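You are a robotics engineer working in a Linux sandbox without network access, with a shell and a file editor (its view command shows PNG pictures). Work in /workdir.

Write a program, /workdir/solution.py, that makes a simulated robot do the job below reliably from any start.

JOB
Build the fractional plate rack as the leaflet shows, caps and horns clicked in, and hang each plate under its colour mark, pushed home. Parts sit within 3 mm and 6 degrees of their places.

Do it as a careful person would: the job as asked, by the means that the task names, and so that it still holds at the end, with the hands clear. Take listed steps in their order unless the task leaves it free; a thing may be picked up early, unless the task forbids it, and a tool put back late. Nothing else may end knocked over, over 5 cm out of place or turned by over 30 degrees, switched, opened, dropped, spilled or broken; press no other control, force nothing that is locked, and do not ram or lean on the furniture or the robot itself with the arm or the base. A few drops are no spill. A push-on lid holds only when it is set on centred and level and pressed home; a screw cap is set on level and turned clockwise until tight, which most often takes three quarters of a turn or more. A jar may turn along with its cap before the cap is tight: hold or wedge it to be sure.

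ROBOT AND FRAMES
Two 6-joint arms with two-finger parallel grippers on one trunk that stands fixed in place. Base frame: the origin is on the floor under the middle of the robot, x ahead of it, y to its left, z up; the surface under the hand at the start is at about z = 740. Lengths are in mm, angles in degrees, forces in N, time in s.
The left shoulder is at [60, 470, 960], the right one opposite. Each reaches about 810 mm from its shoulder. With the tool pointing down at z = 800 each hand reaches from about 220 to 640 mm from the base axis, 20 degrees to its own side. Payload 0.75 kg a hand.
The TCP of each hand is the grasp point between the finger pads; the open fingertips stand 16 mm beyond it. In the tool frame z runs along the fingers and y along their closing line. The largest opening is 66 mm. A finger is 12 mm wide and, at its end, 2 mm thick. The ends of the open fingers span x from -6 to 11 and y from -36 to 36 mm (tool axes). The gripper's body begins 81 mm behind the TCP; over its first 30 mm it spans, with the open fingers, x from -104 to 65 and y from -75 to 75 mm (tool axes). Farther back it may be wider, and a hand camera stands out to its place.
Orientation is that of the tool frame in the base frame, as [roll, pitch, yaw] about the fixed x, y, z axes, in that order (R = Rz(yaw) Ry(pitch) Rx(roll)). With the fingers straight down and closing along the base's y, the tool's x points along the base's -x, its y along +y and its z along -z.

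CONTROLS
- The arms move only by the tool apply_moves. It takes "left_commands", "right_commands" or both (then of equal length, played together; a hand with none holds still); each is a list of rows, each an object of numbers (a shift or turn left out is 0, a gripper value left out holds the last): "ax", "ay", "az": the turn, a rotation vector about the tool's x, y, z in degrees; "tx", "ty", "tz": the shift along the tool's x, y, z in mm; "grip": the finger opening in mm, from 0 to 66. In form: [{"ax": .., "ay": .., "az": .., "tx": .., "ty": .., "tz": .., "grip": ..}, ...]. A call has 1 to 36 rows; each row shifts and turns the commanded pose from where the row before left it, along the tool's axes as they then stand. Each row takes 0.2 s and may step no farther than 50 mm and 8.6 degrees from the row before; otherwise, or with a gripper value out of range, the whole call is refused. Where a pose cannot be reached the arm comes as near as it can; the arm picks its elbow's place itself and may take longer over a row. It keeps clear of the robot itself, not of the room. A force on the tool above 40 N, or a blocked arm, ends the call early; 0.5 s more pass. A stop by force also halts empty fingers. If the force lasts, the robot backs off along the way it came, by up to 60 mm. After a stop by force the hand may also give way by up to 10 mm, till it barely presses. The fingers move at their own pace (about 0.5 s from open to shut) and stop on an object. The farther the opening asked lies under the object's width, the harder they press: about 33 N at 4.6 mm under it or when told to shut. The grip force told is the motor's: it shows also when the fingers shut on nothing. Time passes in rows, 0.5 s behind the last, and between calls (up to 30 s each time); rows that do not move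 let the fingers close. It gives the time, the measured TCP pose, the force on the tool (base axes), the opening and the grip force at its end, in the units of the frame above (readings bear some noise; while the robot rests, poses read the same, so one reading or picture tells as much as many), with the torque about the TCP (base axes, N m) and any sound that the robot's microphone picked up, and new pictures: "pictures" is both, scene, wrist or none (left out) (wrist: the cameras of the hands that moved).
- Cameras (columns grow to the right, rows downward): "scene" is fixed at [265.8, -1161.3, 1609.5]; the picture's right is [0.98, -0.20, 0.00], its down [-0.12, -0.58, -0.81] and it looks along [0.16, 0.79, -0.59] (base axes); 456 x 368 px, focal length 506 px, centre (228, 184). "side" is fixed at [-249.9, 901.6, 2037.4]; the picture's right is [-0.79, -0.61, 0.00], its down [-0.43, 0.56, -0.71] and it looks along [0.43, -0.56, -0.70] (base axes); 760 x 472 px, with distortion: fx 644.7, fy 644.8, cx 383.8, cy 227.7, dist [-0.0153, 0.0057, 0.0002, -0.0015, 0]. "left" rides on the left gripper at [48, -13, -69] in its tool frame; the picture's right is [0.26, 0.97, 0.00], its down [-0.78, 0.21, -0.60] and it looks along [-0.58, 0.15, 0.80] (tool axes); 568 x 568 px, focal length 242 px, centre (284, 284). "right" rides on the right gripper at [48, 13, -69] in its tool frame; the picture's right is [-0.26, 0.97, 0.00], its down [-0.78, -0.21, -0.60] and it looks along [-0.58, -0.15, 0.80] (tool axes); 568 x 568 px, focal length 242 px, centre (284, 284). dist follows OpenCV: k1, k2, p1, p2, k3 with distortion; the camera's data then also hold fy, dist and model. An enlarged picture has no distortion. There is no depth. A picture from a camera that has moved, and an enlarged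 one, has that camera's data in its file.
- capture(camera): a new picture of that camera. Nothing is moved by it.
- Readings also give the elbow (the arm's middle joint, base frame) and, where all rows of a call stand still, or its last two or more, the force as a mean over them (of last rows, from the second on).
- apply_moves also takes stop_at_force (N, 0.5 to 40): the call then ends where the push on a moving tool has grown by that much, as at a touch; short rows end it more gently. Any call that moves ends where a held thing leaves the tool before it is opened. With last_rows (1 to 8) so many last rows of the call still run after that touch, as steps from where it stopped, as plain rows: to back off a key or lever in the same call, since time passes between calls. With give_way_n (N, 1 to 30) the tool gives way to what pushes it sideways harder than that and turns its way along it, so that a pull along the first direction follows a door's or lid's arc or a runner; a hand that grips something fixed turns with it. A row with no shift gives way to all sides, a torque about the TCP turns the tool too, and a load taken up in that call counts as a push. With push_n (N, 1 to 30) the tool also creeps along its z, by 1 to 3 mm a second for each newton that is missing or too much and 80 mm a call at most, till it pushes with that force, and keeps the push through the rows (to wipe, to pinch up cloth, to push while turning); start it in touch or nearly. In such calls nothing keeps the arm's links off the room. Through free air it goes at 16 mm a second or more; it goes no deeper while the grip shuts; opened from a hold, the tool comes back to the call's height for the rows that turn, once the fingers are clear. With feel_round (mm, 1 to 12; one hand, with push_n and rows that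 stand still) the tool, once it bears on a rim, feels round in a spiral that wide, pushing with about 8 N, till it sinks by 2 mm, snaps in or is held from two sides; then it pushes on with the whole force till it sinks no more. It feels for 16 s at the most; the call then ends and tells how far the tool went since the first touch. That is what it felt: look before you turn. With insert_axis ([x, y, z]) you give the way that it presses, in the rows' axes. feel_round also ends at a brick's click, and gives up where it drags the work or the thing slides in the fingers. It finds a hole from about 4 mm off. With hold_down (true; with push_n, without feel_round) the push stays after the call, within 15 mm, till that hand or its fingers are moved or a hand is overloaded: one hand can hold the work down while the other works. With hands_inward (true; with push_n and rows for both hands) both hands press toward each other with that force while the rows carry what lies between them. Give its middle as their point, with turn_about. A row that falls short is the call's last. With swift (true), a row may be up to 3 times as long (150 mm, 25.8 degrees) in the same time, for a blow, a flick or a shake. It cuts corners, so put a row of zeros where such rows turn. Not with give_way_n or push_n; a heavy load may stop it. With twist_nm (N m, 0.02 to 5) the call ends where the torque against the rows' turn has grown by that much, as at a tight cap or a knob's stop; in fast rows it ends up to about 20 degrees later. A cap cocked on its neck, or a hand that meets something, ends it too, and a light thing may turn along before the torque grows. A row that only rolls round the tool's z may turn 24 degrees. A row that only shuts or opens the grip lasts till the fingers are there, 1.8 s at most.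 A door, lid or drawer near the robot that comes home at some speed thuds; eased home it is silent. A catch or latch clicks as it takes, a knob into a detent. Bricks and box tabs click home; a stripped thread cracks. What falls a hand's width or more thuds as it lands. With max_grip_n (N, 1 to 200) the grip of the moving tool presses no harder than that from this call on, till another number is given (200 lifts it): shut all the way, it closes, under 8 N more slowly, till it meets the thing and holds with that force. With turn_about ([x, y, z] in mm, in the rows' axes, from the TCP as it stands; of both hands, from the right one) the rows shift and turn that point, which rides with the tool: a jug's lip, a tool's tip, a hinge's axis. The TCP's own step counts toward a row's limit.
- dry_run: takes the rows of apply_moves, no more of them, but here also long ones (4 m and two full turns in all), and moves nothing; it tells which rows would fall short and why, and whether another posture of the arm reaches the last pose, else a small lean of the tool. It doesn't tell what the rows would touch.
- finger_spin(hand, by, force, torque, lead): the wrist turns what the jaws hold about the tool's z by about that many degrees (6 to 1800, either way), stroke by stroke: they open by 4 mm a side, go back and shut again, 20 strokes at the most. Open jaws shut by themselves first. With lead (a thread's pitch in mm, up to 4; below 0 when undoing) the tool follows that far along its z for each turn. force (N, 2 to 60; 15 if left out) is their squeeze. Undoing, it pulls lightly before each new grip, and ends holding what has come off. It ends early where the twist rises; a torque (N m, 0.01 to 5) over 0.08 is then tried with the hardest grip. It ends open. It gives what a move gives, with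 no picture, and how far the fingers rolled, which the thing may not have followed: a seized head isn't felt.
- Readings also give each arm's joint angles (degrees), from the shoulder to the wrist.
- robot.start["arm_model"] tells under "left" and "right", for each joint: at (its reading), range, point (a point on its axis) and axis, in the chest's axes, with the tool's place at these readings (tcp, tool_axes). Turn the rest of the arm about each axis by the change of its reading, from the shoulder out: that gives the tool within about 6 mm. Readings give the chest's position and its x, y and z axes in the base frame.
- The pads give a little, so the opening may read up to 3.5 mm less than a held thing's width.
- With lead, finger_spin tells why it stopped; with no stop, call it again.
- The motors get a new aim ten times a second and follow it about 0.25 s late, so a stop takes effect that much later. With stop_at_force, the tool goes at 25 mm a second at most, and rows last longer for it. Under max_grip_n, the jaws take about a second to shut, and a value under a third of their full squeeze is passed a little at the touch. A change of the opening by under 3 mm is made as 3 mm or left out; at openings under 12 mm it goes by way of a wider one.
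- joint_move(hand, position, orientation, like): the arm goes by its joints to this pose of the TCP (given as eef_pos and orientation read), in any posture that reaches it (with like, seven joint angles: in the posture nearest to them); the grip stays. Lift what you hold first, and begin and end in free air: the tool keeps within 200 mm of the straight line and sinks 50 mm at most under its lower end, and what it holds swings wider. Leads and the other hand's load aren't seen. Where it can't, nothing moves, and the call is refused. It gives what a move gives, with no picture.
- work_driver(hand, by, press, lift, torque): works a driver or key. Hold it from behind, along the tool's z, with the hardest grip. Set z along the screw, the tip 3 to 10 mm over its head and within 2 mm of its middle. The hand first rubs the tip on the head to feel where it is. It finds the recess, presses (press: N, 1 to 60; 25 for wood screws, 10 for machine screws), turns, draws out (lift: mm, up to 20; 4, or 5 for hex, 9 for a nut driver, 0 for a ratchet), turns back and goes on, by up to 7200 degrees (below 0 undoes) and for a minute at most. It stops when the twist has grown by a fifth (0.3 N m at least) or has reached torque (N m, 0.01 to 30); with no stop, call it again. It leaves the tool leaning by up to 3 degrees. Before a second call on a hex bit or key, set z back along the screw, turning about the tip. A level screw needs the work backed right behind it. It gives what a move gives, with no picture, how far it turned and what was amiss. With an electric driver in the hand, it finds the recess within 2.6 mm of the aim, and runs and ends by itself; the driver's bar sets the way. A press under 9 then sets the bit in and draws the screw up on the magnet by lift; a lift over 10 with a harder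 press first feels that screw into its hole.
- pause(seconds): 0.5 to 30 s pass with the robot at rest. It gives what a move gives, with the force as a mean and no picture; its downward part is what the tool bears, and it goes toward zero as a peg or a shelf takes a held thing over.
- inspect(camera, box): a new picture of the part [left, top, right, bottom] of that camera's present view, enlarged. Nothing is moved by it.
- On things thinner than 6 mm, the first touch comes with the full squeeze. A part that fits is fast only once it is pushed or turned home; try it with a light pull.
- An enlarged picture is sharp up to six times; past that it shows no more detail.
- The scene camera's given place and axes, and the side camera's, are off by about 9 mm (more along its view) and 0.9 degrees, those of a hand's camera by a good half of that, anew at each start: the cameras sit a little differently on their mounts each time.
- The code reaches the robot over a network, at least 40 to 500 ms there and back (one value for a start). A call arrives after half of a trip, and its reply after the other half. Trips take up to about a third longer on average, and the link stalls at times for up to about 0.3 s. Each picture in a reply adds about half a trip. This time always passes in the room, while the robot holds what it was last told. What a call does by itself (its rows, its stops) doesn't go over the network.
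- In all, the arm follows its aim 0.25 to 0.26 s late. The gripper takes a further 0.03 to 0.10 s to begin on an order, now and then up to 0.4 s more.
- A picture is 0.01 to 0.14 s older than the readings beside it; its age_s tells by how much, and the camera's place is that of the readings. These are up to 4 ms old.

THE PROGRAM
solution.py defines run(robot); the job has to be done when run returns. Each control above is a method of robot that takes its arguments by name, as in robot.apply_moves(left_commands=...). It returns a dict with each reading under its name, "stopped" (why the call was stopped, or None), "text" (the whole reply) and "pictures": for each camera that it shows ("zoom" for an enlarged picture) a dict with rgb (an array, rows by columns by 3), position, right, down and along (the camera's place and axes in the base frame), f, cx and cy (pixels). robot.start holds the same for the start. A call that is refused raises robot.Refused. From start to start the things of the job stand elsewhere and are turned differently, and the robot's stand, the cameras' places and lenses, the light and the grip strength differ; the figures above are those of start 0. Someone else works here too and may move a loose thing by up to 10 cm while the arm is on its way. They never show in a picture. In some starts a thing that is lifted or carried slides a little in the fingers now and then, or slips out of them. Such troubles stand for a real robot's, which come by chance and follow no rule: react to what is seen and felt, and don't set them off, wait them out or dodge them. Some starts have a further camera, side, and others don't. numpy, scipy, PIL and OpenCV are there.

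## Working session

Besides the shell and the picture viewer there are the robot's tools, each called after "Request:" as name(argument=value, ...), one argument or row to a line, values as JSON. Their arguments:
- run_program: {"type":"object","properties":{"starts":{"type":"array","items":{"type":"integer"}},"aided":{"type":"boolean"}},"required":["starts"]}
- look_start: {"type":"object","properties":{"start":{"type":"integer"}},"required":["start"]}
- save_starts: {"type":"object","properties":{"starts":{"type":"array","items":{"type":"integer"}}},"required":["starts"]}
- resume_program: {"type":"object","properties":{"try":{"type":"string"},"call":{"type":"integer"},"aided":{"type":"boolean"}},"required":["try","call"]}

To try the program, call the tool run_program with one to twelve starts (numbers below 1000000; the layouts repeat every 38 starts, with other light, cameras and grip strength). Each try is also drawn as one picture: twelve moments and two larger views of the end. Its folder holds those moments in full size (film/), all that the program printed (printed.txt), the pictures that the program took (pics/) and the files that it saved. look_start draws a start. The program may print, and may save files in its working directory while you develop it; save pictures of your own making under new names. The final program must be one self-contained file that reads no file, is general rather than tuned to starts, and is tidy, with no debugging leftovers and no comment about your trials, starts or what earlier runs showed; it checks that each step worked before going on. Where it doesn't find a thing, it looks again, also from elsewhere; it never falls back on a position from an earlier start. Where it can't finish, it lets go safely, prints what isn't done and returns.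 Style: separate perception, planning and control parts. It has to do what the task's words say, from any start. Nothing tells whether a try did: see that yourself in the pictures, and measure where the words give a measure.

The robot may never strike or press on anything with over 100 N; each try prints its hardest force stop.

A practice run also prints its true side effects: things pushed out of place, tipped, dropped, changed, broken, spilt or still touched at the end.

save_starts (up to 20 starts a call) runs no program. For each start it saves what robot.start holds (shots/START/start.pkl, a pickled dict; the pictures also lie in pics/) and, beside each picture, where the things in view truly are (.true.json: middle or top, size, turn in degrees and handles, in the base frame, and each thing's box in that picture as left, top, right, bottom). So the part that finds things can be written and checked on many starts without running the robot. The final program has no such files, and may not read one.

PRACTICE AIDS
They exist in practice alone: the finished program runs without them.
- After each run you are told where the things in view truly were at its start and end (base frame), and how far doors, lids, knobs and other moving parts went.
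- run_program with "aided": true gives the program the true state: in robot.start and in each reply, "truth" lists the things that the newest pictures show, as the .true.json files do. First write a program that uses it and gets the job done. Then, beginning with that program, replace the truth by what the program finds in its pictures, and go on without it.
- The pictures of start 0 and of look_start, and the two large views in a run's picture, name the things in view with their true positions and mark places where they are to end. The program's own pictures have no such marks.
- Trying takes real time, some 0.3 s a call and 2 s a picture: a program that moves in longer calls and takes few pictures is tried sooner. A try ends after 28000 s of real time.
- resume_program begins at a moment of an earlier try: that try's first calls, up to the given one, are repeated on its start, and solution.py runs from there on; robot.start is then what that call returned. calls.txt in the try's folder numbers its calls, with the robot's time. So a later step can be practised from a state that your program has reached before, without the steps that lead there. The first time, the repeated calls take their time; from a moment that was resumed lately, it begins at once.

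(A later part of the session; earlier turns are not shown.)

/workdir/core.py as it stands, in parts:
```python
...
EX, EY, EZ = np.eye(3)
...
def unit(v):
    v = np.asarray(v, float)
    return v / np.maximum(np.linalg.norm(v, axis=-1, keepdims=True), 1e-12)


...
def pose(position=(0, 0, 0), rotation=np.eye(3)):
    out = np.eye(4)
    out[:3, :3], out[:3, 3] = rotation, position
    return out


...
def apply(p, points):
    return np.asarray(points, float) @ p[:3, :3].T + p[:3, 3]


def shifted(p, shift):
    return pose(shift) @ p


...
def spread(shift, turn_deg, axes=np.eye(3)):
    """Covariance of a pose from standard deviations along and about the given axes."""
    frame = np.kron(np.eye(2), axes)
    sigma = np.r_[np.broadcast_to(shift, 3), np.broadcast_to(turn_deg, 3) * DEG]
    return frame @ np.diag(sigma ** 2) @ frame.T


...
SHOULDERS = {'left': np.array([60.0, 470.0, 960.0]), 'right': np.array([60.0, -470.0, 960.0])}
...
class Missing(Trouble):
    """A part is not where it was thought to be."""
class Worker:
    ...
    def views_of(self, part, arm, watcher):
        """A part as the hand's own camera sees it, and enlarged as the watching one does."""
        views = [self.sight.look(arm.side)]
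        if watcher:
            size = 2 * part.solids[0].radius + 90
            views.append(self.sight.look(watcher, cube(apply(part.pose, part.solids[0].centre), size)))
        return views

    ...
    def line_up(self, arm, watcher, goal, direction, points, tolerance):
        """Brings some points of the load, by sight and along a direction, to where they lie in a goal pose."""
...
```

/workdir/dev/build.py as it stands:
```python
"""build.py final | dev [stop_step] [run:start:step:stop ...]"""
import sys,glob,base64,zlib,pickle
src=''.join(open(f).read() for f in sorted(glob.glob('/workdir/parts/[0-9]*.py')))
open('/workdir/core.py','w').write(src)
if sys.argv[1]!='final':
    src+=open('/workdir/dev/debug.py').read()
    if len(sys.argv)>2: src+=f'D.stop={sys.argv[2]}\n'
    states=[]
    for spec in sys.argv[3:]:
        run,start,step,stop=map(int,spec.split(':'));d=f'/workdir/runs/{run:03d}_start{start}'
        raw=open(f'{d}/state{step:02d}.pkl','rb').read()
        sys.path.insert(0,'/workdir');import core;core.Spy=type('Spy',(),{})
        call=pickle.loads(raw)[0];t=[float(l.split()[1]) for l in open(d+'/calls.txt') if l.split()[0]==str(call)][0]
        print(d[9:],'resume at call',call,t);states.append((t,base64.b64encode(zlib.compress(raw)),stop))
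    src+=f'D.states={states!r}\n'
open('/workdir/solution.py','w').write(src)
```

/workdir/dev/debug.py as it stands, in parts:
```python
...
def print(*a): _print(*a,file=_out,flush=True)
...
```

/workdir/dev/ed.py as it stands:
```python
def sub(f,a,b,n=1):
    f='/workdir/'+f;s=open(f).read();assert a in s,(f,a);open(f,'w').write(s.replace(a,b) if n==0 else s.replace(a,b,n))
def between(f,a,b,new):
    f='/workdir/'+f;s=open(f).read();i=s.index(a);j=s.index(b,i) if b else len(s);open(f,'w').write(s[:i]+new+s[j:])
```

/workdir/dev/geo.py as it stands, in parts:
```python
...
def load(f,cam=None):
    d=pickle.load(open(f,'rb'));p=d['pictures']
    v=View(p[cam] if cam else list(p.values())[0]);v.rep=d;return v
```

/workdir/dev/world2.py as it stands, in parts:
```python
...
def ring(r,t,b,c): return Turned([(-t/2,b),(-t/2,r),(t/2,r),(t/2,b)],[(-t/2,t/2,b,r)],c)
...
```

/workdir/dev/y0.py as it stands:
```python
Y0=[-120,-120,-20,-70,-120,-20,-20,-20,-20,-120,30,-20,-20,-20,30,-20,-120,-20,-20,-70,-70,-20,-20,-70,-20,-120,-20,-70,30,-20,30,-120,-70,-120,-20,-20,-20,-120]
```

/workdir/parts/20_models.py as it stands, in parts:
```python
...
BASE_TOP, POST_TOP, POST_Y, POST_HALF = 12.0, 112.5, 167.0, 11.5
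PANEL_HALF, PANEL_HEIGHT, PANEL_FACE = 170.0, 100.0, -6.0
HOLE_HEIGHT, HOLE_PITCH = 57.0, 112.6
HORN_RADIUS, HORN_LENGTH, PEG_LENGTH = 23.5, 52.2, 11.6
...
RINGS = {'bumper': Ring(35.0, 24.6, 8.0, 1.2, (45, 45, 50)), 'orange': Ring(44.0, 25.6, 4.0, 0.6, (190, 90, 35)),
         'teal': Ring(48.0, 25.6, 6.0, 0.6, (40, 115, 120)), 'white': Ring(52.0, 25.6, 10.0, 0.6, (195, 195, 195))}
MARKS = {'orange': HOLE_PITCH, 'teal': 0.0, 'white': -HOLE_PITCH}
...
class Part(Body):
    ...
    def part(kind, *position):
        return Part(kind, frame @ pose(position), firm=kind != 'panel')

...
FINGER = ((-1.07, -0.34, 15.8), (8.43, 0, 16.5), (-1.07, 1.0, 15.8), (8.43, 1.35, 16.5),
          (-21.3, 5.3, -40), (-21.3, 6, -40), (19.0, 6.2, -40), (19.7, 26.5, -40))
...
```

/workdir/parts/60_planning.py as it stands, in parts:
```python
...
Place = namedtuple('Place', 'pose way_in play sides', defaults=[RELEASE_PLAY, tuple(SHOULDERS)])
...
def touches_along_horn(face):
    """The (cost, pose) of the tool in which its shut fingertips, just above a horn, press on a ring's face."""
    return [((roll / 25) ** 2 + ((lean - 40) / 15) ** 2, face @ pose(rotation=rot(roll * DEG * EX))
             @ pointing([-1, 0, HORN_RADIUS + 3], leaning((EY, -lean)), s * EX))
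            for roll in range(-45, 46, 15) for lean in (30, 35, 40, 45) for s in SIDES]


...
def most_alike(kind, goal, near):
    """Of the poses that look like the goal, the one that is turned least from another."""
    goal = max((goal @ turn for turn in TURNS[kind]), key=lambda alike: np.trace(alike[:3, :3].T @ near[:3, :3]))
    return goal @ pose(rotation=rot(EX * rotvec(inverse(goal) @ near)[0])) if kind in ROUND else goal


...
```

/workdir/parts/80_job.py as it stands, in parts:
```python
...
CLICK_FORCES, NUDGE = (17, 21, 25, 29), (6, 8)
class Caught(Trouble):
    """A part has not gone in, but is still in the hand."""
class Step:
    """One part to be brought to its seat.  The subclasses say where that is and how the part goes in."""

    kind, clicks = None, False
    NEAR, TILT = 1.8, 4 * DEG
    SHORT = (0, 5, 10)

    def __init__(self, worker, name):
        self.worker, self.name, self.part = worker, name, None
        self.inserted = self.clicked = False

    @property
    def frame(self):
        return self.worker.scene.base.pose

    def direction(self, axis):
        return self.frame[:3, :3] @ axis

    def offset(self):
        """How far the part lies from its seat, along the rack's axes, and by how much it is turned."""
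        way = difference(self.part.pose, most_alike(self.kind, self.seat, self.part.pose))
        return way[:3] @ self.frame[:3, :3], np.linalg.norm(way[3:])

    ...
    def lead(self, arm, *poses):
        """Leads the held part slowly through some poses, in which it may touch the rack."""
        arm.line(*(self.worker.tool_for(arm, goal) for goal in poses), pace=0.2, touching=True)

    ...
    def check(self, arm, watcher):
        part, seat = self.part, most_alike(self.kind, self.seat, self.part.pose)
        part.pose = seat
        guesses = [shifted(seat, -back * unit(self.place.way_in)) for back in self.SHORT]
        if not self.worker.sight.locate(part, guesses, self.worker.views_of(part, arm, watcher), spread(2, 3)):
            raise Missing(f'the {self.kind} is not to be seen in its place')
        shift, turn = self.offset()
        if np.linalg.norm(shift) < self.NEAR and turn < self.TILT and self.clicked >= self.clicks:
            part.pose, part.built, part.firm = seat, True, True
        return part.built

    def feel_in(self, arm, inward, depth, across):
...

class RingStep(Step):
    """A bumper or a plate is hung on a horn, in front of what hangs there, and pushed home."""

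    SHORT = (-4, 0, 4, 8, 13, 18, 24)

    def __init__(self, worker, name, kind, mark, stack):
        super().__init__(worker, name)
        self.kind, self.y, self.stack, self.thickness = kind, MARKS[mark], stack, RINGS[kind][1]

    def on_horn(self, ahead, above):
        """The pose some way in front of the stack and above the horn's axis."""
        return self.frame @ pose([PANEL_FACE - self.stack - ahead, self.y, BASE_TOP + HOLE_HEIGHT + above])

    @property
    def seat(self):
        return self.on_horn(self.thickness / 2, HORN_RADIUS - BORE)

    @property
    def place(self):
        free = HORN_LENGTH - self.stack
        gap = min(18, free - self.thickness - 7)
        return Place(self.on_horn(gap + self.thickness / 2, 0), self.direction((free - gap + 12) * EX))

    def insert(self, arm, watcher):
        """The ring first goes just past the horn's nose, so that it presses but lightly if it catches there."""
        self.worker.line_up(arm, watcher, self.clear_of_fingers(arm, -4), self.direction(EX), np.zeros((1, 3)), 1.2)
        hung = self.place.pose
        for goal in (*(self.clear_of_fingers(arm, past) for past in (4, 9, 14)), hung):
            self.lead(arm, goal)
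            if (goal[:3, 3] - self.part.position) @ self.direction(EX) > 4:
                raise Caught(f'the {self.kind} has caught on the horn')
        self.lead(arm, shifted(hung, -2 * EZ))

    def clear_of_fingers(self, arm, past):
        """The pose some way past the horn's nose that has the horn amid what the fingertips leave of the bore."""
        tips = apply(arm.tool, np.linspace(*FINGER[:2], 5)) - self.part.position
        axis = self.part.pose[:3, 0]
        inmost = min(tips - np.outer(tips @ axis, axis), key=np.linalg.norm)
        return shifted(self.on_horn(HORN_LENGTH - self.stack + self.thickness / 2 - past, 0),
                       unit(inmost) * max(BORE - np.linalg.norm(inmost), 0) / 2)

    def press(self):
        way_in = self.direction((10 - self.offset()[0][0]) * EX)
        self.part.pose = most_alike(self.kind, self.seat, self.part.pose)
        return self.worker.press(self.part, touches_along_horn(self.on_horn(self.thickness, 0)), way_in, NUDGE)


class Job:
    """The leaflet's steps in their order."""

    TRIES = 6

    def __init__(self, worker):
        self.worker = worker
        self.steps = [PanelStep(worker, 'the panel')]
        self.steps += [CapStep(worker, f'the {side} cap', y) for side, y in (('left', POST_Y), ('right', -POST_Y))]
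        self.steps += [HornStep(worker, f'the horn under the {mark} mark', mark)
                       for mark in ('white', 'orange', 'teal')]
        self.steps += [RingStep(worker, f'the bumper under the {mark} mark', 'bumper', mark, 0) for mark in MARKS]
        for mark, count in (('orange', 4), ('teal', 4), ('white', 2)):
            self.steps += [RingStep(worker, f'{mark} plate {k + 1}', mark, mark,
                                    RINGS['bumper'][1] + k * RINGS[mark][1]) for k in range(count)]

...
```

```bash
cd /workdir && dev/lg 24 200 260; dev/lg 20 296 360 0
```

```text
211 === STEP 6 the bumper under the orange mark
211 grasp bumper 0.1 right w8.0 q[17 19 114 2 48 -69] z[0. 0. -1.]
212 r move 364 err [-0.3 1.6 1.9 1.3 -0.3 0.1] F[-5. 0.3 0.] g25.8
213 meas bumper q0.80/86 d[-0.4 0.7 -0.2 0. 0.4 -0.4] at [-75.4 -391.6 38.7] r[-0. 0.4 -0.4] err [-0.4 0.4 -0.3] yaw -90.0 tilt 90 
214 r move 40 err [-0.7 -2.3 -1.1 0.2 0.4 0.1] F[1.1 -0.8 2.9] g25.8
215 r move 4 err [-0.1 1.8 0.5 0.1 -0.3 0.1] F[1.8 0. 4.5] g25.8
216 meas bumper q0.79/108 d[-0.1 -0.9 -0.3 -0. 0.1 -0.2] at [-75.5 -392.5 38.3] r[-0. 0.6 -0.7] err [-0.5 -0.5 -0.7] yaw -90.0 tilt 90 
217 r move 13 err [-0.4 0.5 -0.8 -0.1 -0. 0.2] F[2.1 2.5 3.1] g25.8
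218 r grip 0 -> 7.2 29.8N
219 r move 78 err [0.1 -1.5 -1.6 0.1 0.4 -0.2] F[-0.3 0. -4.3] g7.2
220 r move 325 err [1.1 -1.6 -0.7 -0.6 -0.1 -0.1] F[-5.9 -8.9 -2.1] g7.2
221 meas bumper q0.84/97 d[-0. 0.7 0.7 1.6 -1.4 0.3] at [-112. -57.6 175.3] r[24. -11.5 -1.8] err [1. 1.4 1.3] yaw -89.0 tilt 101 
221 tip radii [28.5 28.2]
221 grasp bumper 1.5 left w8.0 q[-39 32 105 -109 56 -30] z[-0. -1. -0.2]
222 l move 96 err [-1.4 0.5 -2.8 0.1 0.1 -0.4] F[-6.5 3.6 2.6] g25.9
223 meas bumper q0.84/111 d[0.1 -2.6 -0.2 0. 0.5 -0.2] at [-111.9 -60.2 175.2] r[24. -11.1 -2.1] err [1.1 -2.2 1.2] yaw -89.0 tilt 101 
223 tip radii [28.1 27.]
224 l move 39 err [-0.7 0.2 -1. 0.3 -0.1 0.1] F[-6.5 5.5 3.3] g25.9
225 meas bumper q0.80/146 d[0.1 -0.1 -0.3 0. 0. -0.] at [-111.8 -60.3 174.9] r[24.1 -11. -2.1] err [1.2 -2.3 0.9] yaw -89.0 tilt 101 
225 tip radii [28.3 27.2]
226 l move 11 err [-0.2 0. -1. 0.2 0.4 0.1] F[-4.7 7.2 2.9] g25.9
227 l grip 0 -> 7.2 30.1N
228 r grip 16.0 -> 16.2 0.1N
229 r move 48 err [0.6 -1.5 -1.5 -0.2 -0.3 -0.2] F[-0.4 1.1 -3.9] g16.2
229 carry 0.1 left w8.0 q[-41 42 66 3 73 49] z[-0. 0. -1.]
230 r move 393 err [-0.3 0.9 -1.6 1. -0.1 0.2] F[8. 1. 2.2] g16.2
231 l move 145 err [-1.9 0.7 -2.2 0. 0.4 -0.1] F[-6.6 6.5 0.3] g7.2
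232 r move 509 err [1.6 -0.7 -2.1 -0.3 -0.4 0.] F[-0.6 -6.4 2.5] g65.9
234 meas bumper q0.63/441 d[0.2 -0.2 3. 0.5 -1.7 0.6] at [-71.9 113. 69.8] r[-1.5 136.9 115.5] err [2.1 1. -0.2] yaw -92.0 tilt 90 
234 tip radii [25.8 24.2]
235 l move 8 err [0.2 0.3 -1.8 -0. -0.1 -0.] F[-8.3 6.6 0.7] g7.2
236 l move 1 err [-0. 0.3 -0.6 0.2 0.3 -0.] F[-8.9 8.2 0.7] g7.2
237 l touch 7 err [-0.7 -0.3 -0. -0.1 0.2 -0.1] F[-9.4 7.7 0.5] g7.2
238 l touch 2 err [-3.9 -0.7 -0.9 0.3 0.6 -0.2] F[-12.6 9.9 0.6] g7.2
239 l move 17 err [0.3 -0.6 1. -0.2 0. -0.1] F[9.2 -7.8 -0.3] g7.2
241 rack q0.70/703 d[-0.7 0.1 0. 0. -0. 0.2] at [-0.1 0. 0.] [0. 0. -0.] 
the bumper under the orange mark: the bumper has caught on the horn
241 carry 0.0 left w8.0 q[-40 40 69 2 71 51] z[-0. 0. -1.]
242 l move 6 err [-0.4 -1.1 -0.4 0.2 0.3 -0.2] F[9. -7.1 -0.1] g7.2
244 meas bumper q0.63/432 d[0. -0.2 0.2 -0.4 -0.2 0.3] at [-73.2 113.5 73.6] r[-0.2 137.8 113.1] err [0.8 0.5 0.6] yaw -93.0 tilt 90 
244 tip radii [25.6 24.1]
245 l move 9 err [-0.5 0.9 -1.4 0.1 -0.3 -0.1] F[-9.6 7.5 0.6] g7.2
246 l move 2 err [-1.1 -0.8 0. -0.2 0.1 0.2] F[-9.2 6.9 0.4] g7.2
247 l touch 9 err [-0.6 0.4 -0.4 -0. 0.1 0.4] F[-9.6 7.4 0.6] g7.2
248 l touch 4 err [-1.4 -0.4 -1.3 0.1 0.2 0.3] F[-9.8 8. -0.5] g7.2
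249 l touch 2 err [-4.7 -0.7 -0.9 0.3 0.8 -0.1] F[-13.6 9.5 2.5] g7.0
250 l move 21 err [-0.1 -0.8 -0.8 0.1 0.1 -0.2] F[10.2 -8.7 0.3] g7.2
252 rack q0.71/707 d[-0.1 0.1 0. 0. -0. 0.] at [-0.1 0. 0.] [0. 0. -0.] 
the bumper under the orange mark: the bumper has caught on the horn
252 carry 0.0 left w8.0 q[-40 40 69 2 71 51] z[-0. 0. -1.]
253 l move 8 err [0.3 0.6 0.5 -0.1 0.2 0.4] F[8.9 -7.1 -0.5] g7.2
255 meas bumper q0.63/435 d[0.1 0.1 -0.2 0.4 0. 0.1] at [-72.1 115.5 73.9] r[-1. 137.9 113.4] err [0.9 1.5 -0.1] yaw -91.0 tilt 90 
255 tip radii [25.9 24.3]
256 l move 8 err [-1.7 -0. -0.9 0. -0.2 -0.1] F[-8.8 7.4 0.8] g7.2
257 l touch 10 err [-0.1 0.1 -0.4 -0. -0.1 -0.1] F[-8.8 8. 0.1] g7.2
258 l touch 4 err [-0.9 0.2 -1.2 -0. -0.1 -0.2] F[-9.3 6.9 -0.1] g7.2
259 l touch 4 err [-1.8 0.4 -1.2 0.1 0.1 -0.2] F[-10.5 7.8 -0.1] g7.2
260 l touch 4 err [-19. -1.3 -0.1 1.5 2.9 -0.7] F[-31.8 21.1 11.6] g7.0
296 guesses 65@-9.8,68 65@-9.9,68 66@-10.0,68 47@-11.6,68 -16@-19.7,67 -48@-23.3,68 -81@-31.9,68
296 meas bumper q0.72/303 d[4. 0.8 1.3 0. -1.4 1.2] at [-10. -112.6 67.6] r[1.8 30.8 -175.8] err [-0. -0.6 0.6] yaw 90.0 tilt 89 
296 === STEP 9 orange plate 1
296 grasp orange 0.4 left w4.0 q[-44 35 82 0 61 47] z[0. 0. -1.] q[-43 45 65 -28 51 62] z[0. -0.5 -0.9]
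297 l move 170 err [0.9 2.5 -3. 0.2 0.4 0.3] F[-7.2 6.8 -0.1] g22.3
298 meas orange q0.83/106 d[-0.4 -0.9 -0.2 0. 1.1 -0.6] at [-75.4 262. 47.7] r[0. 1.1 -0.6] err [-0.4 -1. -0.3] yaw -90.0 tilt 90 
299 l move 34 err [1.4 -0.2 1.1 -0. -0.4 0.2] F[1.9 0.5 3.9] g22.3
300 meas orange q0.85/133 d[-0.1 0.3 -0.3 0. -0.1 0.1] at [-75.5 262.4 47.3] r[-0. 1. -0.5] err [-0.5 -0.6 -0.7] yaw -90.0 tilt 90 
301 l move 21 err [-1.6 -0.3 -1.3 0.2 0.4 -0.1] F[-2. 1.6 2.4] g22.3
302 l move 2 err [0.4 -0.6 -0.2 -0.1 -0.1 -0.2] F[0. -1.2 2.4] g22.3
303 l grip 0 -> 3.4 33.2N
304 l move 108 err [0.3 1.3 -4.6 0.4 0.1 0.2] F[1.5 -1.1 -6.4] g3.4
304 carry 0.3 left w4.0 q[-43 45 64 -27 51 62] z[0. -0.5 -0.9]
305 l move 152 err [1.4 2.9 -2.4 0.8 0.1 -0.2] F[-2.6 3.3 0.7] g3.4
306 r move 250 err [-0.3 -1.6 -3.5 -0.7 -0.2 -0.] F[-0.3 -8.3 1.4] g66.0
308 meas orange q0.75/562 d[-0. 0.5 2.2 0.6 -0.8 -0.1] at [-71.3 115.4 67.3] r[-28.6 -0.8 -0.3] err [-0.3 -0.6 0.3] yaw -90.0 tilt 91 
309 l move 7 err [0.2 -0.7 0.6 -0.2 0.2 0.3] F[-8.6 7.4 0.1] g3.4
310 l touch 33 err [-0.3 0.4 -1. -0.1 0.3 0.2] F[-9.4 8.4 0.7] g3.4
311 l touch 2 err [1.9 -0.2 1.2 -0.2 -0.1 0.3] F[-4.1 4.9 0.5] g3.4
312 l grip 12.0 -> 12.4 0.0N
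313 l move 53 err [0.1 0.5 -5.3 0.2 0.4 0.3] F[10.7 -10.2 -2.] g12.4
313 touch plan right [-19.4 111.8 95.5] [0.6 0. -0.8] [0. -1. 0.] q [59 49 61 -39 57 -14]
314 l move 463 err [-2.7 1.3 -0.7 -0.7 -0.1 -0.] F[6.2 -0.9 1.6] g12.4
315 r move 191 err [0. -1.7 -5.7 -0.6 0.1 -0.2] F[-6.4 -10.4 1.7] g0.0
317 r move 18 err [0.4 -1.5 -0.8 -0.3 0.1 -0.3] F[-6.7 -10.6 1.1] g0.0
318 r move 1 err [0.2 -0.7 -0.3 0. 0.1 -0.] F[-6.7 -11.9 1.1] g0.0
319 r touch 25 err [-1.9 1.1 -2.2 -0.2 0.2 0.3] F[-8.3 -11.6 1.2] g0.0
320 r push 6 moved [2.2 -1. 0.9 0.1 -0. -0.2] F[-4.4 3.9 -2.3] g0.0
321 r push 8 moved [0.1 0.2 0.1 0.1 0.1 -0.] F[-0.2 12.7 -4.] g0.0
322 r push 0 moved [-1.1 -0.4 -0.1 -0.2 0. 0.] F[-0.6 -3.1 -0.4] g0.0
323 r move 42 err [-0.2 -1. -2.5 -0.2 0.3 0.2] F[7.8 12.4 -3.2] g0.0
324 l move 263 err [0.8 1.4 -0.8 0. 0.3 -0.] F[1.4 -0.3 4.] g65.8
326 guesses 99@-16.1,67 100@-16.1,67 101@-16.2,67 101@-16.2,67 -45@-23.0,72 -123@-32.6,69 -132@-38.8,65
326 meas orange q0.77/371 d[4.3 -0.7 0.3 0. -0.5 0.9] at [-16.2 111.1 66.6] r[-29.1 -0.7 0.9] err [-0.2 -0.9 0.6] yaw -90.0 tilt 91 
326 === STEP 10 orange plate 2
326 grasp orange 0.8 left w4.0 q[-28 27 96 0 56 63] z[0. 0. -1.] q[-45 49 55 -15 62 52] z[0. -0.3 -0.9]
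327 l move 112 err [0.5 1.8 -1.9 0. 0.3 0.4] F[-7.7 4.5 0.] g21.8
328 meas orange q0.79/103 d[-0.8 -0.5 -0. 0. 1.2 -0.7] at [-39.8 382.4 47.9] r[0. 1.2 -0.7] err [-0.8 -0.6 -0.1] yaw -90.0 tilt 90 
329 l move 37 err [-0. -0.3 -0.1 -0.3 -0.1 0.3] F[1.4 -0.7 3.2] g21.8
330 meas orange q0.84/115 d[0.2 -0.2 -0.3 -0. -0.3 -0.] at [-39.6 382.2 47.6] r[0. 0.8 -0.8] err [-0.6 -0.8 -0.4] yaw -90.0 tilt 90 
331 l move 18 err [-0.5 0.3 0.1 -0.1 -0.1 -0.1] F[1.1 0.6 2.6] g21.8
332 l grip 0 -> 3.4 32.7N
333 l move 109 err [-0.6 1. -3.4 0.5 0.5 0.1] F[1.8 -0.3 -6.1] g3.4
333 carry 0.3 left w4.0 q[-46 48 56 -15 61 51] z[0. -0.3 -0.9]
334 r move 488 err [-2.2 -0.7 -0.7 0.5 0.2 -0.1] F[6.5 2.6 1.4] g0.0
335 l move 271 err [-0. 2.1 -2.9 0.5 -0.2 -0.] F[-7.3 9.5 0.1] g3.4
336 r move 408 err [0.8 -1.9 -4.3 -0.8 -0. -0.1] F[-2. -6.8 1.3] g66.0
338 meas orange q0.77/524 d[-1.1 0.6 1.2 0.2 -0.8 0.] at [-72.2 113.9 66.5] r[-19.2 -1.1 -0.1] err [-0.2 -0.1 0.5] yaw -90.0 tilt 91 
339 l move 8 err [2.7 0.5 -0.6 0.2 0.2 0.5] F[-9.5 9.9 -0.6] g3.4
340 l touch 26 err [-0.3 0.1 -1. 0. 0.3 0.1] F[-11.5 10.7 -0.8] g3.4
341 l touch 2 err [0.9 -0.5 0.1 -0.2 -0.1 0.2] F[-1.9 1.6 2.] g3.4
342 l grip 12.0 -> 12.4 0.0N
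343 l move 51 err [0.5 0.8 -6.9 0.5 0.4 -0.1] F[10.9 -11. -1.4] g12.4
343 touch plan right [-23.4 111.8 95.5] [0.6 0. -0.8] [0. -1. 0.] q [59 48 62 -39 56 -13]
344 l move 467 err [-3. 1.2 -1.4 -0.9 -0.1 0.1] F[6. -0.8 3.4] g12.4
345 r move 188 err [0.2 -1.5 -5.7 -0.6 0.1 0.] F[-6.3 -10.7 1.4] g0.0
347 r move 17 err [-0.9 -0.8 -0.4 -0.5 0.2 -0.] F[-7.9 -10.5 1.7] g0.0
348 r touch 27 err [-2.4 0.9 -1.4 -0.5 0.1 0.3] F[-7.7 -11.1 3.2] g0.0
349 r push 6 moved [2.7 -1.6 0.4 -0. -0.2 -0.2] F[-5.4 -0.2 -3.8] g0.0
350 r push 8 moved [0.2 -0.1 0.2 -0. 0.1 -0.1] F[-7.9 2.9 -4.4] g0.0
351 r push 0 moved [-0.2 -0.4 0.2 0.2 0. -0.2] F[1.4 3.6 0.] g0.0
352 r move 44 err [-0.2 -0. -1.2 -0.4 -0. 0.1] F[6.9 11.7 -3.4] g0.0
353 l move 261 err [-0.6 1.9 -0.6 0.1 0.3 0.3] F[0.6 1.4 3.8] g65.5
355 guesses 71@-19.6,66 72@-19.7,66 72@-20.0,66 71@-20.9,67 -77@-30.7,68 -89@-35.6,70 -130@-44.2,66
355 meas orange q0.73/309 d[4.5 0. -0.3 0. -0.9 0.8] at [-20. 111.9 66.] r[-19.3 -1. 0.8] err [0. -0.1 -0.] yaw -90.0 tilt 91 
355 === STEP 11 orange plate 3
355 grasp orange 0.7 left w4.0 q[-34 40 74 -9 60 62] z[-0. -0.2 -1.] q[-46 48 57 -15 61 51] z[0. -0.3 -0.9]
356 l move 140 err [0.5 2.1 -4.2 0.2 0.7 0.5] F[-9.8 6. -0.6] g22.3
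357 meas orange q0.78/107 d[-0.2 0.1 -0.2 -0. 0.8 0.3] at [-3.2 263. 47.7] r[-0. 0.8 0.3] err [-0.2 -0. -0.3] yaw -90.0 tilt 90 
358 l move 35 err [0.1 0.8 0. 0.2 -0.5 -0.2] F[0.4 1.5 2.6] g22.3
359 meas orange q0.79/132 d[-0.1 -0.1 -0.2 -0. -0.2 -0.5] at [-3.2 262.9 47.5] r[0. 0.6 -0.2] err [-0.2 -0.1 -0.5] yaw -90.0 tilt 90 
360 l move 19 err [1.1 0.5 -1.1 -0.1 0.5 0.3] F[-8.3 6.4 2.3] g22.3
```

```bash
cd /workdir && cat > tmp/e2.py <<'EOF'
from ed import *
between('parts/80_job.py','class RingStep','class Job:','''class RingStep(Step):
    """A bumper or a plate is hung on a horn, in front of what hangs there, and pushed home."""

    SHORT = (-4, 0, 4, 9, 14, 20, 26, 32, 38)
    SEATED = ([2, 0.8, 0.8], [0.1, 1.5, 2])

    def __init__(self, worker, name, kind, mark, stack):
        super().__init__(worker, name)
        self.kind, self.ring, self.y = kind, RINGS[kind], MARKS[mark]
        self.free = HORN_LENGTH - stack
        self.hung = min(self.ring.thickness + 8, self.free - 13)

    def on_horn(self, past, above=0.0):
        """The pose that has the ring's far face some way past the horn's nose."""
        return self.frame @ pose([PANEL_FACE - HORN_LENGTH + past - self.ring.thickness / 2, self.y,
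                                  BASE_TOP + HOLE_HEIGHT + above])

    def past(self):
        return self.free + self.offset()[0][0]

    @property
    def seat(self):
        return self.on_horn(self.free, HORN_RADIUS - self.ring.bore)

    @property
    def place(self):
        return Place(self.on_horn(self.hung), self.direction((self.hung + 12) * EX))

    def insert(self, arm, watcher):
        """The ring goes on by short stages, so that it presses but lightly if it catches."""
        self.worker.line_up(arm, watcher, self.threading(arm, -4), self.direction(EX), np.zeros((1, 3)), 1.2)
        for past in np.r_[np.linspace(4, self.hung + 1, 3), self.hung + 5]:
            self.lead(arm, self.threading(arm, past))
            if self.past() > self.hung - 2:
                self.lead(arm, self.on_horn(self.past(), HORN_RADIUS - self.ring.bore))
                return
            if self.past() < past - 7:
                break
        raise Caught(f'the {self.kind} has caught on the horn')

    def threading(self, arm, past):
        """The pose some way on the horn in which the ring slides best.

        It keeps the fingertips off the horn.  A tight ring is also held toward the arm's side and up,
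        since friction then bends the arm so as to ease it; on the other side it would lock.
        """
        tips = apply(arm.tool, np.linspace(*FINGER[:2], 5)) - self.part.position
        axis = self.part.pose[:3, 0]
        inmost = min(tips - np.outer(tips @ axis, axis), key=np.linalg.norm)
        easing = max(np.interp(past, [0, 12], [2.3, 4.3]) - (self.ring.bore - HORN_RADIUS), 0)
        return shifted(self.on_horn(past), unit(inmost) * max(self.ring.bore - np.linalg.norm(inmost), 0) / 2
                       + easing * unit([0, np.sign(SHOULDERS[arm.side][1]), 0.5]) * (self.kind == 'bumper'))

    def is_seated(self):
        (deep, _, _), turn = self.offset()
        if deep > 0.6 * self.ring.thickness:
            raise Missing(f'the {self.kind} is not on its horn')
        return deep > -self.NEAR and turn < self.TILT

    def press(self):
        way_in = self.direction((self.free - self.past() + 10) * EX)
        self.part.pose = most_alike(self.kind, self.seat, self.part.pose)
        face = self.on_horn(self.free - self.ring.thickness / 2)
        return self.worker.press(self.part, touches_along_horn(face), way_in, NUDGE)


''')
sub('parts/80_job.py','''    SHORT = (0, 5, 10)
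''','''    SHORT, SEATED = (0, 5, 10), (2, 3)
''')
sub('parts/80_job.py','''self.worker.views_of(part, arm, watcher), spread(2, 3)):
            raise Missing(f'the {self.kind} is not to be seen in its place')
        shift, turn = self.offset()
        if np.linalg.norm(shift) < self.NEAR and turn < self.TILT and self.clicked >= self.clicks:
            part.pose, part.built, part.firm = seat, True, True
        return part.built
''','''self.worker.views_of(part, arm, watcher), spread(*self.SEATED)):
            raise Missing(f'the {self.kind} is not to be seen in its place')
        if self.is_seated():
            part.pose, part.built, part.firm = seat, True, True
        return part.built

    def is_seated(self):
        shift, turn = self.offset()
        return np.linalg.norm(shift) < self.NEAR and turn < self.TILT and self.clicked >= self.clicks
''')
sub('parts/80_job.py',"RINGS['bumper'][1] + k * RINGS[mark][1]","RINGS['bumper'].thickness + k * RINGS[mark].thickness")
EOF
./py tmp/e2.py; cat dev/g.py; cat dev/plan.py; for s in 1 9 18 27 32 33 37 4 34; do ./py -c "
import json,glob
for t in json.load(open(glob.glob('shots/$s/pics/*scene*.true.json')[0])):
    if 'panel' in t['name']: print($s,t)
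" 2>&1 | cut -c1-250; done
```

```text
import sys,pickle;sys.path.insert(0,'/workdir');sys.path.insert(0,'/workdir/dev')
from core import *
from mont import mont
np.set_printoptions(precision=2,suppress=True,linewidth=200)
def tcp_of(s,h): return pose(s[h+'_eef_pos'],Rotation.from_euler('xyz',s[h+'_orientation'],degrees=True).as_matrix())
def nominal_eye(h):
    d=pickle.load(open('/workdir/shots/0/start.pkl','rb'));return inverse(tcp_of(d,h))@given_camera(d['pictures'][h])
def bright(rgb,gam=.7): return np.ascontiguousarray((255*(rgb[:,:,::-1]/255.)**gam).astype(np.uint8))
def wire(im,pic,cam,bodies,col=(0,255,0)):
    for b in bodies:
        for s in b.solids:
            if isinstance(s,Hull):
                for a,d in zip(s.start,s.span):
                    P=apply(b.pose,[a,a+d])
                    if (apply(inverse(cam),P)[:,2]<20).any(): continue
                    p=(pic.project(cam,P)-.5)*16;cv2.line(im,tuple(p[0].astype(int).tolist()),tuple(p[1].astype(int).tolist()),col,1,cv2.LINE_AA,4)
            else:
                P=apply(b.pose,s.outline(apply(inverse(b.pose),cam[:3,3]),2)[0])
                for p in pic.project(cam,P[apply(inverse(cam),P)[:,2]>20]): cv2.circle(im,(int((p[0]-.5)*16),int((p[1]-.5)*16)),10,col,-1,cv2.LINE_AA,4)
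    return im
def overlay(e,gam=.7):
    im=bright(e.picture.rgb,gam);a=e.agreement()
    for p,k in zip(e.pixels,a): cv2.circle(im,(int((p[0]-.5)*16),int((p[1]-.5)*16)),16,(0,255,0) if k>.4 else (0,0,255),-1,cv2.LINE_AA,4)
    return im
def loadpic(f):
    r=pickle.load(open(f,'rb'));d=list(r['pictures'].values())[0];return r,Picture(d),given_camera(d)
def _ss(s,d): s.__dict__.update(d);s.shades=cv2.GaussianBlur(shade(s.rgb),(0,0),0.8)
Picture.__setstate__=_ss
from g import *
from y0 import Y0
import time,json,glob,os
class R: pass
def setup(s):
    r=R();r.start=pickle.load(open(f'/workdir/shots/{s}/start.pkl','rb'));w=Worker(r)
    sc=Scene(pose([490,Y0[s],740]));T={}
    for f in glob.glob(f'/workdir/shots/{s}/**/*.true.json',recursive=True):
        j=json.load(open(f))
        for t in (j if isinstance(j,list) else j.get('things',j)): T[(t['name'],tuple(round(x) for x in t['centre']))]=t
    for t in T.values():
        if 'cap' in t['name']: sc.parts.append(Part('cap',on_table(*t['centre'][:2],t['yaw']*DEG,11)))
        if 'panel' in t['name'] and t['tilt']==90: sc.parts[0].pose=on_table(*t['centre'][:2],(t['yaw']+90)*DEG,t['centre'][2]-790)
    w.scene=w.sight.scene=sc;w.planner=Planner(sc,w.arms)
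    for a in w.arms.values(): a.q=w.rest_posture(a)
    return w
def qs(arm,T): return ','.join(str(int(round(v))) for v in arm.calibration.joints(T)[2:]/DEG)+'z'+','.join(f'{v:.1f}' for v in T[:3,2])
def show(t):
    if t.arm is None: return 'NONE'
    return f'{t.cost:.1f} {t.arm.side[0]} w{t.grasp.width:.0f} '+' '.join(qs(t.arm,T) for T in t.tools)
def hold(part,t):
    a=t.arm;a.q=a.calibration.joints(t.tools[0]);a.opening=t.grasp.width;a.take(part,t.grasp);return a
def dry(s,upto=19,verbose=True):
    w=setup(s);pl=w.planner;job=Job(w);out=[]
    for k,st in enumerate(job.steps[:upto]):
        t0=time.time();free=[p for p in w.scene.parts if p.kind==st.kind and not p.built]
        t,part=min(((pl.transfer(p,[place_of(p),st.place]),p) for p in free),key=lambda x:x[0].cost);txt=show(t)
        if not t.arm:
            t,part=min(((pl.transfer(p,[place_of(p)]),p) for p in free),key=lambda x:x[0].cost);txt='pick '+show(t)
            if t.arm:
                a=hold(part,t)
                if st.kind in ROUND:
                    q,t=pl.handover(a,a.twin,st.place);txt+=' HANDOVER '+(qs(a,a.calibration.tool(q)) if q is not None else '')+' > '+show(t)
                else:
                    p=pl.stopover(a,st.place);t=NO_TRANSFER
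                    if p: txt+=f' STOPOVER {p.pose[:2,3]} '+show(pl.placing(a,p));part.pose=p.pose;t=pl.transfer(part,[place_of(part),st.place])
                    txt+=' > '+show(t)
                a.held=None
        st.part=part
        if t.arm and st.kind=='horn':
            a=t.arm;a.opening=47;a.q=a.calibration.joints(shifted(t.tools[-1],[-15,0,0]));part.pose=shifted(st.seat,[-15,0,0])
            c,p=min((pl.press(b,touches(e,-EZ,70),-15*EZ,a) for b,e in st.spots().items()),key=lambda x:x[0])
            txt+=' BRACE '+(f'{c:.1f} {(apply(p[1],TIP)-w.scene.base.position).round()} {qs(*p)} gap{arms_gap(p[0],[p[0].calibration.joints(p[1])],a,a.q,True):.0f}' if p else 'NONE')
        part.pose=st.seat;part.built=True
        if st.kind in RINGS and (st.stack<9 or st.kind=='white'):
            c,p=pl.press(part,touches_along_horn(st.on_horn(st.thickness,0)),28*EX);txt+=' PRESS '+(f'{c:.1f} {p[0].side[0]} {qs(*p)}' if p else 'NONE')
        if verbose or 'NONE' in txt or 'OVER' in txt: print(' ',s,k,st.kind,txt,f'{time.time()-t0:.0f}s',flush=True)
if __name__=='__main__':
    for s in sys.argv[1:]: print('start',s,Y0[int(s)]);dry(int(s),int(os.environ.get('UPTO',19)))
Traceback (most recent call last):
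  File "<string>", line 4, in <module>
    if 'panel' in t['name']: print(1,t)
                  ~^^^^^^^^
TypeError: string indices must be integers, not 'str'
Traceback (most recent call last):
  File "<string>", line 4, in <module>
    if 'panel' in t['name']: print(9,t)
                  ~^^^^^^^^
TypeError: string indices must be integers, not 'str'
Traceback (most recent call last):
  File "<string>", line 4, in <module>
    if 'panel' in t['name']: print(18,t)
                  ~^^^^^^^^
TypeError: string indices must be integers, not 'str'
Traceback (most recent call last):
  File "<string>", line 4, in <module>
    if 'panel' in t['name']: print(27,t)
                  ~^^^^^^^^
TypeError: string indices must be integers, not 'str'
Traceback (most recent call last):
  File "<string>", line 4, in <module>
    if 'panel' in t['name']: print(32,t)
                  ~^^^^^^^^
TypeError: string indices must be integers, not 'str'
Traceback (most recent call last):
  File "<string>", line 4, in <module>
    if 'panel' in t['name']: print(33,t)
                  ~^^^^^^^^
TypeError: string indices must be integers, not 'str'
Traceback (most recent call last):
  File "<string>", line 4, in <module>
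    if 'panel' in t['name']: print(37,t)
                  ~^^^^^^^^
TypeError: string indices must be integers, not 'str'
Traceback (most recent call last):
  File "<string>", line 4, in <module>
    if 'panel' in t['name']: print(4,t)
                  ~^^^^^^^^
TypeError: string indices must be integers, not 'str'
Traceback (most recent call last):
  File "<string>", line 4, in <module>
    if 'panel' in t['name']: print(34,t)
                  ~^^^^^^^^
TypeError: string indices must be integers, not 'str'
```

```bash
cd /workdir && cat dev/y0.py; cat > tmp/p.py <<'EOF'
import json,glob
from y0 import Y0
for s in (0,1,9,18,27,32,33,37,4,34,39):
    j=json.load(open(glob.glob(f'shots/{s}/**/*scene*.true.json',recursive=True)[0]))
    for t in j['things']:
        if 'panel' in t['name']: print(s,Y0[s%38],{k:v for k,v in t.items() if k not in('name','box')})
EOF
./py tmp/p.py; ls shots/4 shots/4/pics; cat dev/mont.py
```

```text
Y0=[-120,-120,-20,-70,-120,-20,-20,-20,-20,-120,30,-20,-20,-20,30,-20,-120,-20,-20,-70,-70,-20,-20,-70,-20,-120,-20,-70,30,-20,30,-120,-70,-120,-20,-20,-20,-120]
0 -120 {'centre': [595.0, -120.0, 796.0], 'size': [340.0, 100.0, 12.0], 'yaw': -90.0, 'tilt': 90, 'foot_top_z': [746.0, 846.0]}
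1 -120 {'centre': [643.0, -133.0, 790.0], 'size': [340.0, 100.0, 12.0], 'yaw': -88.0, 'tilt': 90, 'foot_top_z': [740.0, 840.0]}
9 -120 {'centre': [641.0, -118.0, 790.0], 'size': [340.0, 100.0, 12.0], 'yaw': -87.0, 'tilt': 90, 'foot_top_z': [740.0, 840.0]}
18 -20 {'centre': [561.0, -24.0, 790.0], 'size': [340.0, 100.0, 12.0], 'yaw': -87.0, 'tilt': 90, 'foot_top_z': [740.0, 840.0]}
27 -70 {'centre': [558.0, -70.0, 790.0], 'size': [340.0, 100.0, 12.0], 'yaw': -92.0, 'tilt': 90, 'foot_top_z': [740.0, 840.0]}
32 -70 {'centre': [552.0, -65.0, 790.0], 'size': [340.0, 100.0, 12.0], 'yaw': -89.0, 'tilt': 90, 'foot_top_z': [740.0, 840.0]}
33 -120 {'centre': [644.0, -119.0, 790.0], 'size': [340.0, 100.0, 12.0], 'yaw': -96.0, 'tilt': 90, 'foot_top_z': [740.0, 840.0]}
37 -120 {'centre': [558.0, -116.0, 790.0], 'size': [340.0, 100.0, 12.0], 'yaw': -89.0, 'tilt': 90, 'foot_top_z': [740.0, 840.0]}
4 -120 {'centre': [669.0, -83.0, 763.0], 'size': [340.0, 100.0, 12.0], 'yaw': -87.0, 'tilt': 20, 'foot_top_z': [740.0, 786.0]}
34 -20 {'centre': [539.0, -19.0, 782.0], 'size': [340.0, 100.0, 12.0], 'yaw': -90.0, 'tilt': 131, 'foot_top_z': [740.0, 824.0]}
39 -120 {'centre': [643.0, -133.0, 790.0], 'size': [340.0, 100.0, 12.0], 'yaw': -88.0, 'tilt': 90, 'foot_top_z': [740.0, 840.0]}
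shots/4:
pics
start.pkl

shots/4/pics:
000_left.json
000_left.png
000_left.true.json
000_right.json
000_right.png
000_right.true.json
000_scene.json
000_scene.png
000_scene.true.json
000_side.json
000_side.png
000_side.true.json
import sys,cv2,numpy as np
def mont(files,out,cols=2,rot=True,scale=1.0):
    ims=[]
    for f in files:
        im=cv2.imread(f) if isinstance(f,str) else f
        if rot and im.shape[0]==im.shape[1]: im=im[::-1,::-1]
        ims.append(im)
    H=max(i.shape[0] for i in ims);W=max(i.shape[1] for i in ims)
    rows=(len(ims)+cols-1)//cols
    o=np.zeros((rows*H,cols*W,3),np.uint8)
    for k,i in enumerate(ims): o[k//cols*H:k//cols*H+i.shape[0],k%cols*W:k%cols*W+i.shape[1]]=i
    if scale!=1: o=cv2.resize(o,None,fx=scale,fy=scale,interpolation=cv2.INTER_AREA if scale<1 else cv2.INTER_CUBIC)
    cv2.imwrite(out,o)
if __name__=='__main__':
    mont(sys.argv[3:],sys.argv[1],int(sys.argv[2]))
```

```bash
cd /workdir && sed -i 's/(st.stack<9 or st.kind==.white.)/(st.free>44 or st.kind=="white")/; s/touches_along_horn(st.on_horn(st.thickness,0))/touches_along_horn(st.on_horn(st.free-st.ring.thickness\/2))/' dev/plan.py && ./py dev/build.py dev 19 && time ./py dev/plan.py 10 2>&1 | cut -c1-200; du -sh runs; df -h /workdir | tail -1
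```

```text
start 10 30
  10 0 panel 8.1 l w12 35,-37,60,72z0.1,-0.6,-0.8 79,-47,41,84z0.1,-0.6,-0.8 0s
  10 1 cap pick 0.0 r w30 117,0,37,-9z0.0,0.0,-1.0 STOPOVER [300.   0.] 0.0 r w30 69,0,61,-27z0.0,0.0,-1.0 > 0.0 l w30 69,0,61,27z0.0,0.0,-1.0 72,0,71,57z0.0,0.0,-1.0 2s
  10 2 cap 0.3 r w30 104,15,41,-85z-0.0,0.2,-1.0 68,9,67,-58z0.0,0.2,-1.0 0s
  10 3 horn 2.8 r w47 94,-45,31,60z0.5,-0.2,-0.9 85,-36,43,77z0.5,0.0,-0.9 BRACE 9.8 [-68.  60.  14.] 92,-6,32,3z0.2,-0.3,-1.0 gap53 3s
  10 4 horn pick 2.9 r w47 83,-1,32,30z0.3,0.2,-0.9 HANDOVER 86,7,49,96z0.2,0.4,-0.9 > 5.2 l w47 97,-129,67,24z0.0,-1.0,0.1 95,38,37,-75z0.5,0.0,-0.9 BRACE 10.5 [-68. -60.  14.] 85,-15,29,68z0.3,0.2,-
  10 5 horn pick 3.2 r w47 99,57,34,-40z0.3,0.5,-0.8 HANDOVER 87,7,49,141z0.2,0.4,-0.9 > 3.9 l w47 100,-117,62,-29z-0.1,-1.0,-0.1 74,62,57,-95z0.8,0.1,-0.6 BRACE 6.8 [   0. -167.  119.] 71,14,64,-17z0
  10 6 bumper 1.4 r w8 114,0,48,-73z0.0,0.0,-1.0 51,51,42,107z0.0,0.8,-0.6 PRESS 0.5 l 97,45,38,9z0.6,0.0,-0.8 1s
  10 7 bumper 0.2 r w8 106,0,51,-74z0.0,0.0,-1.0 63,27,51,-59z0.0,0.5,-0.9 PRESS 0.4 l 68,37,52,14z0.6,0.0,-0.8 0s
  10 8 bumper 0.1 r w8 97,0,55,-75z0.0,0.0,-1.0 71,8,63,-51z0.0,0.2,-1.0 PRESS 0.4 r 83,-41,45,-11z0.6,0.0,-0.8 0s
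  10 9 orange 0.1 l w4 107,0,52,63z0.0,0.0,-1.0 75,0,69,49z0.0,0.0,-1.0 PRESS 0.5 l 98,45,38,8z0.6,0.0,-0.8 1s
  10 10 orange 0.4 l w4 91,0,59,68z0.0,0.0,-1.0 78,0,67,50z0.0,0.0,-1.0 0s
  10 11 orange 0.4 l w4 109,-36,58,-57z-0.0,-0.5,-0.9 75,0,69,49z0.0,0.0,-1.0 0s
  10 12 orange 0.4 l w4 90,-33,64,-64z-0.0,-0.5,-0.9 75,0,69,49z0.0,0.0,-1.0 0s
  10 13 teal 0.3 l w6 99,0,56,65z0.0,0.0,-1.0 69,-17,57,55z0.0,-0.3,-0.9 PRESS 0.4 l 69,38,52,13z0.6,0.0,-0.8 1s
  10 14 teal 0.4 l w6 116,0,49,80z0.0,0.0,-1.0 69,-17,57,55z0.0,-0.3,-0.9 0s
  10 15 teal 0.4 l w6 77,0,66,83z0.0,0.0,-1.0 69,-17,57,55z0.0,-0.3,-0.9 0s
  10 16 teal 2.7 l w6 71,-10,66,77z0.0,-0.2,-1.0 66,-17,59,53z0.0,-0.3,-0.9 0s
  10 17 white 1.5 l w10 86,-23,59,89z0.0,-0.3,-0.9 56,-37,48,63z0.0,-0.6,-0.8 PRESS 0.4 r 85,-41,45,-9z0.6,0.0,-0.8 0s
  10 18 white 2.5 l w10 99,-43,67,-55z-0.0,-0.6,-0.8 54,-36,48,-118z-0.0,-0.6,-0.8 PRESS 0.4 r 87,-42,45,-8z0.6,0.0,-0.8 0s
1.1G	runs
/dev/vda        252G  2.7G   79G   4% /
real	0m30.339s
user	0m30.050s
sys	0m0.096s
```

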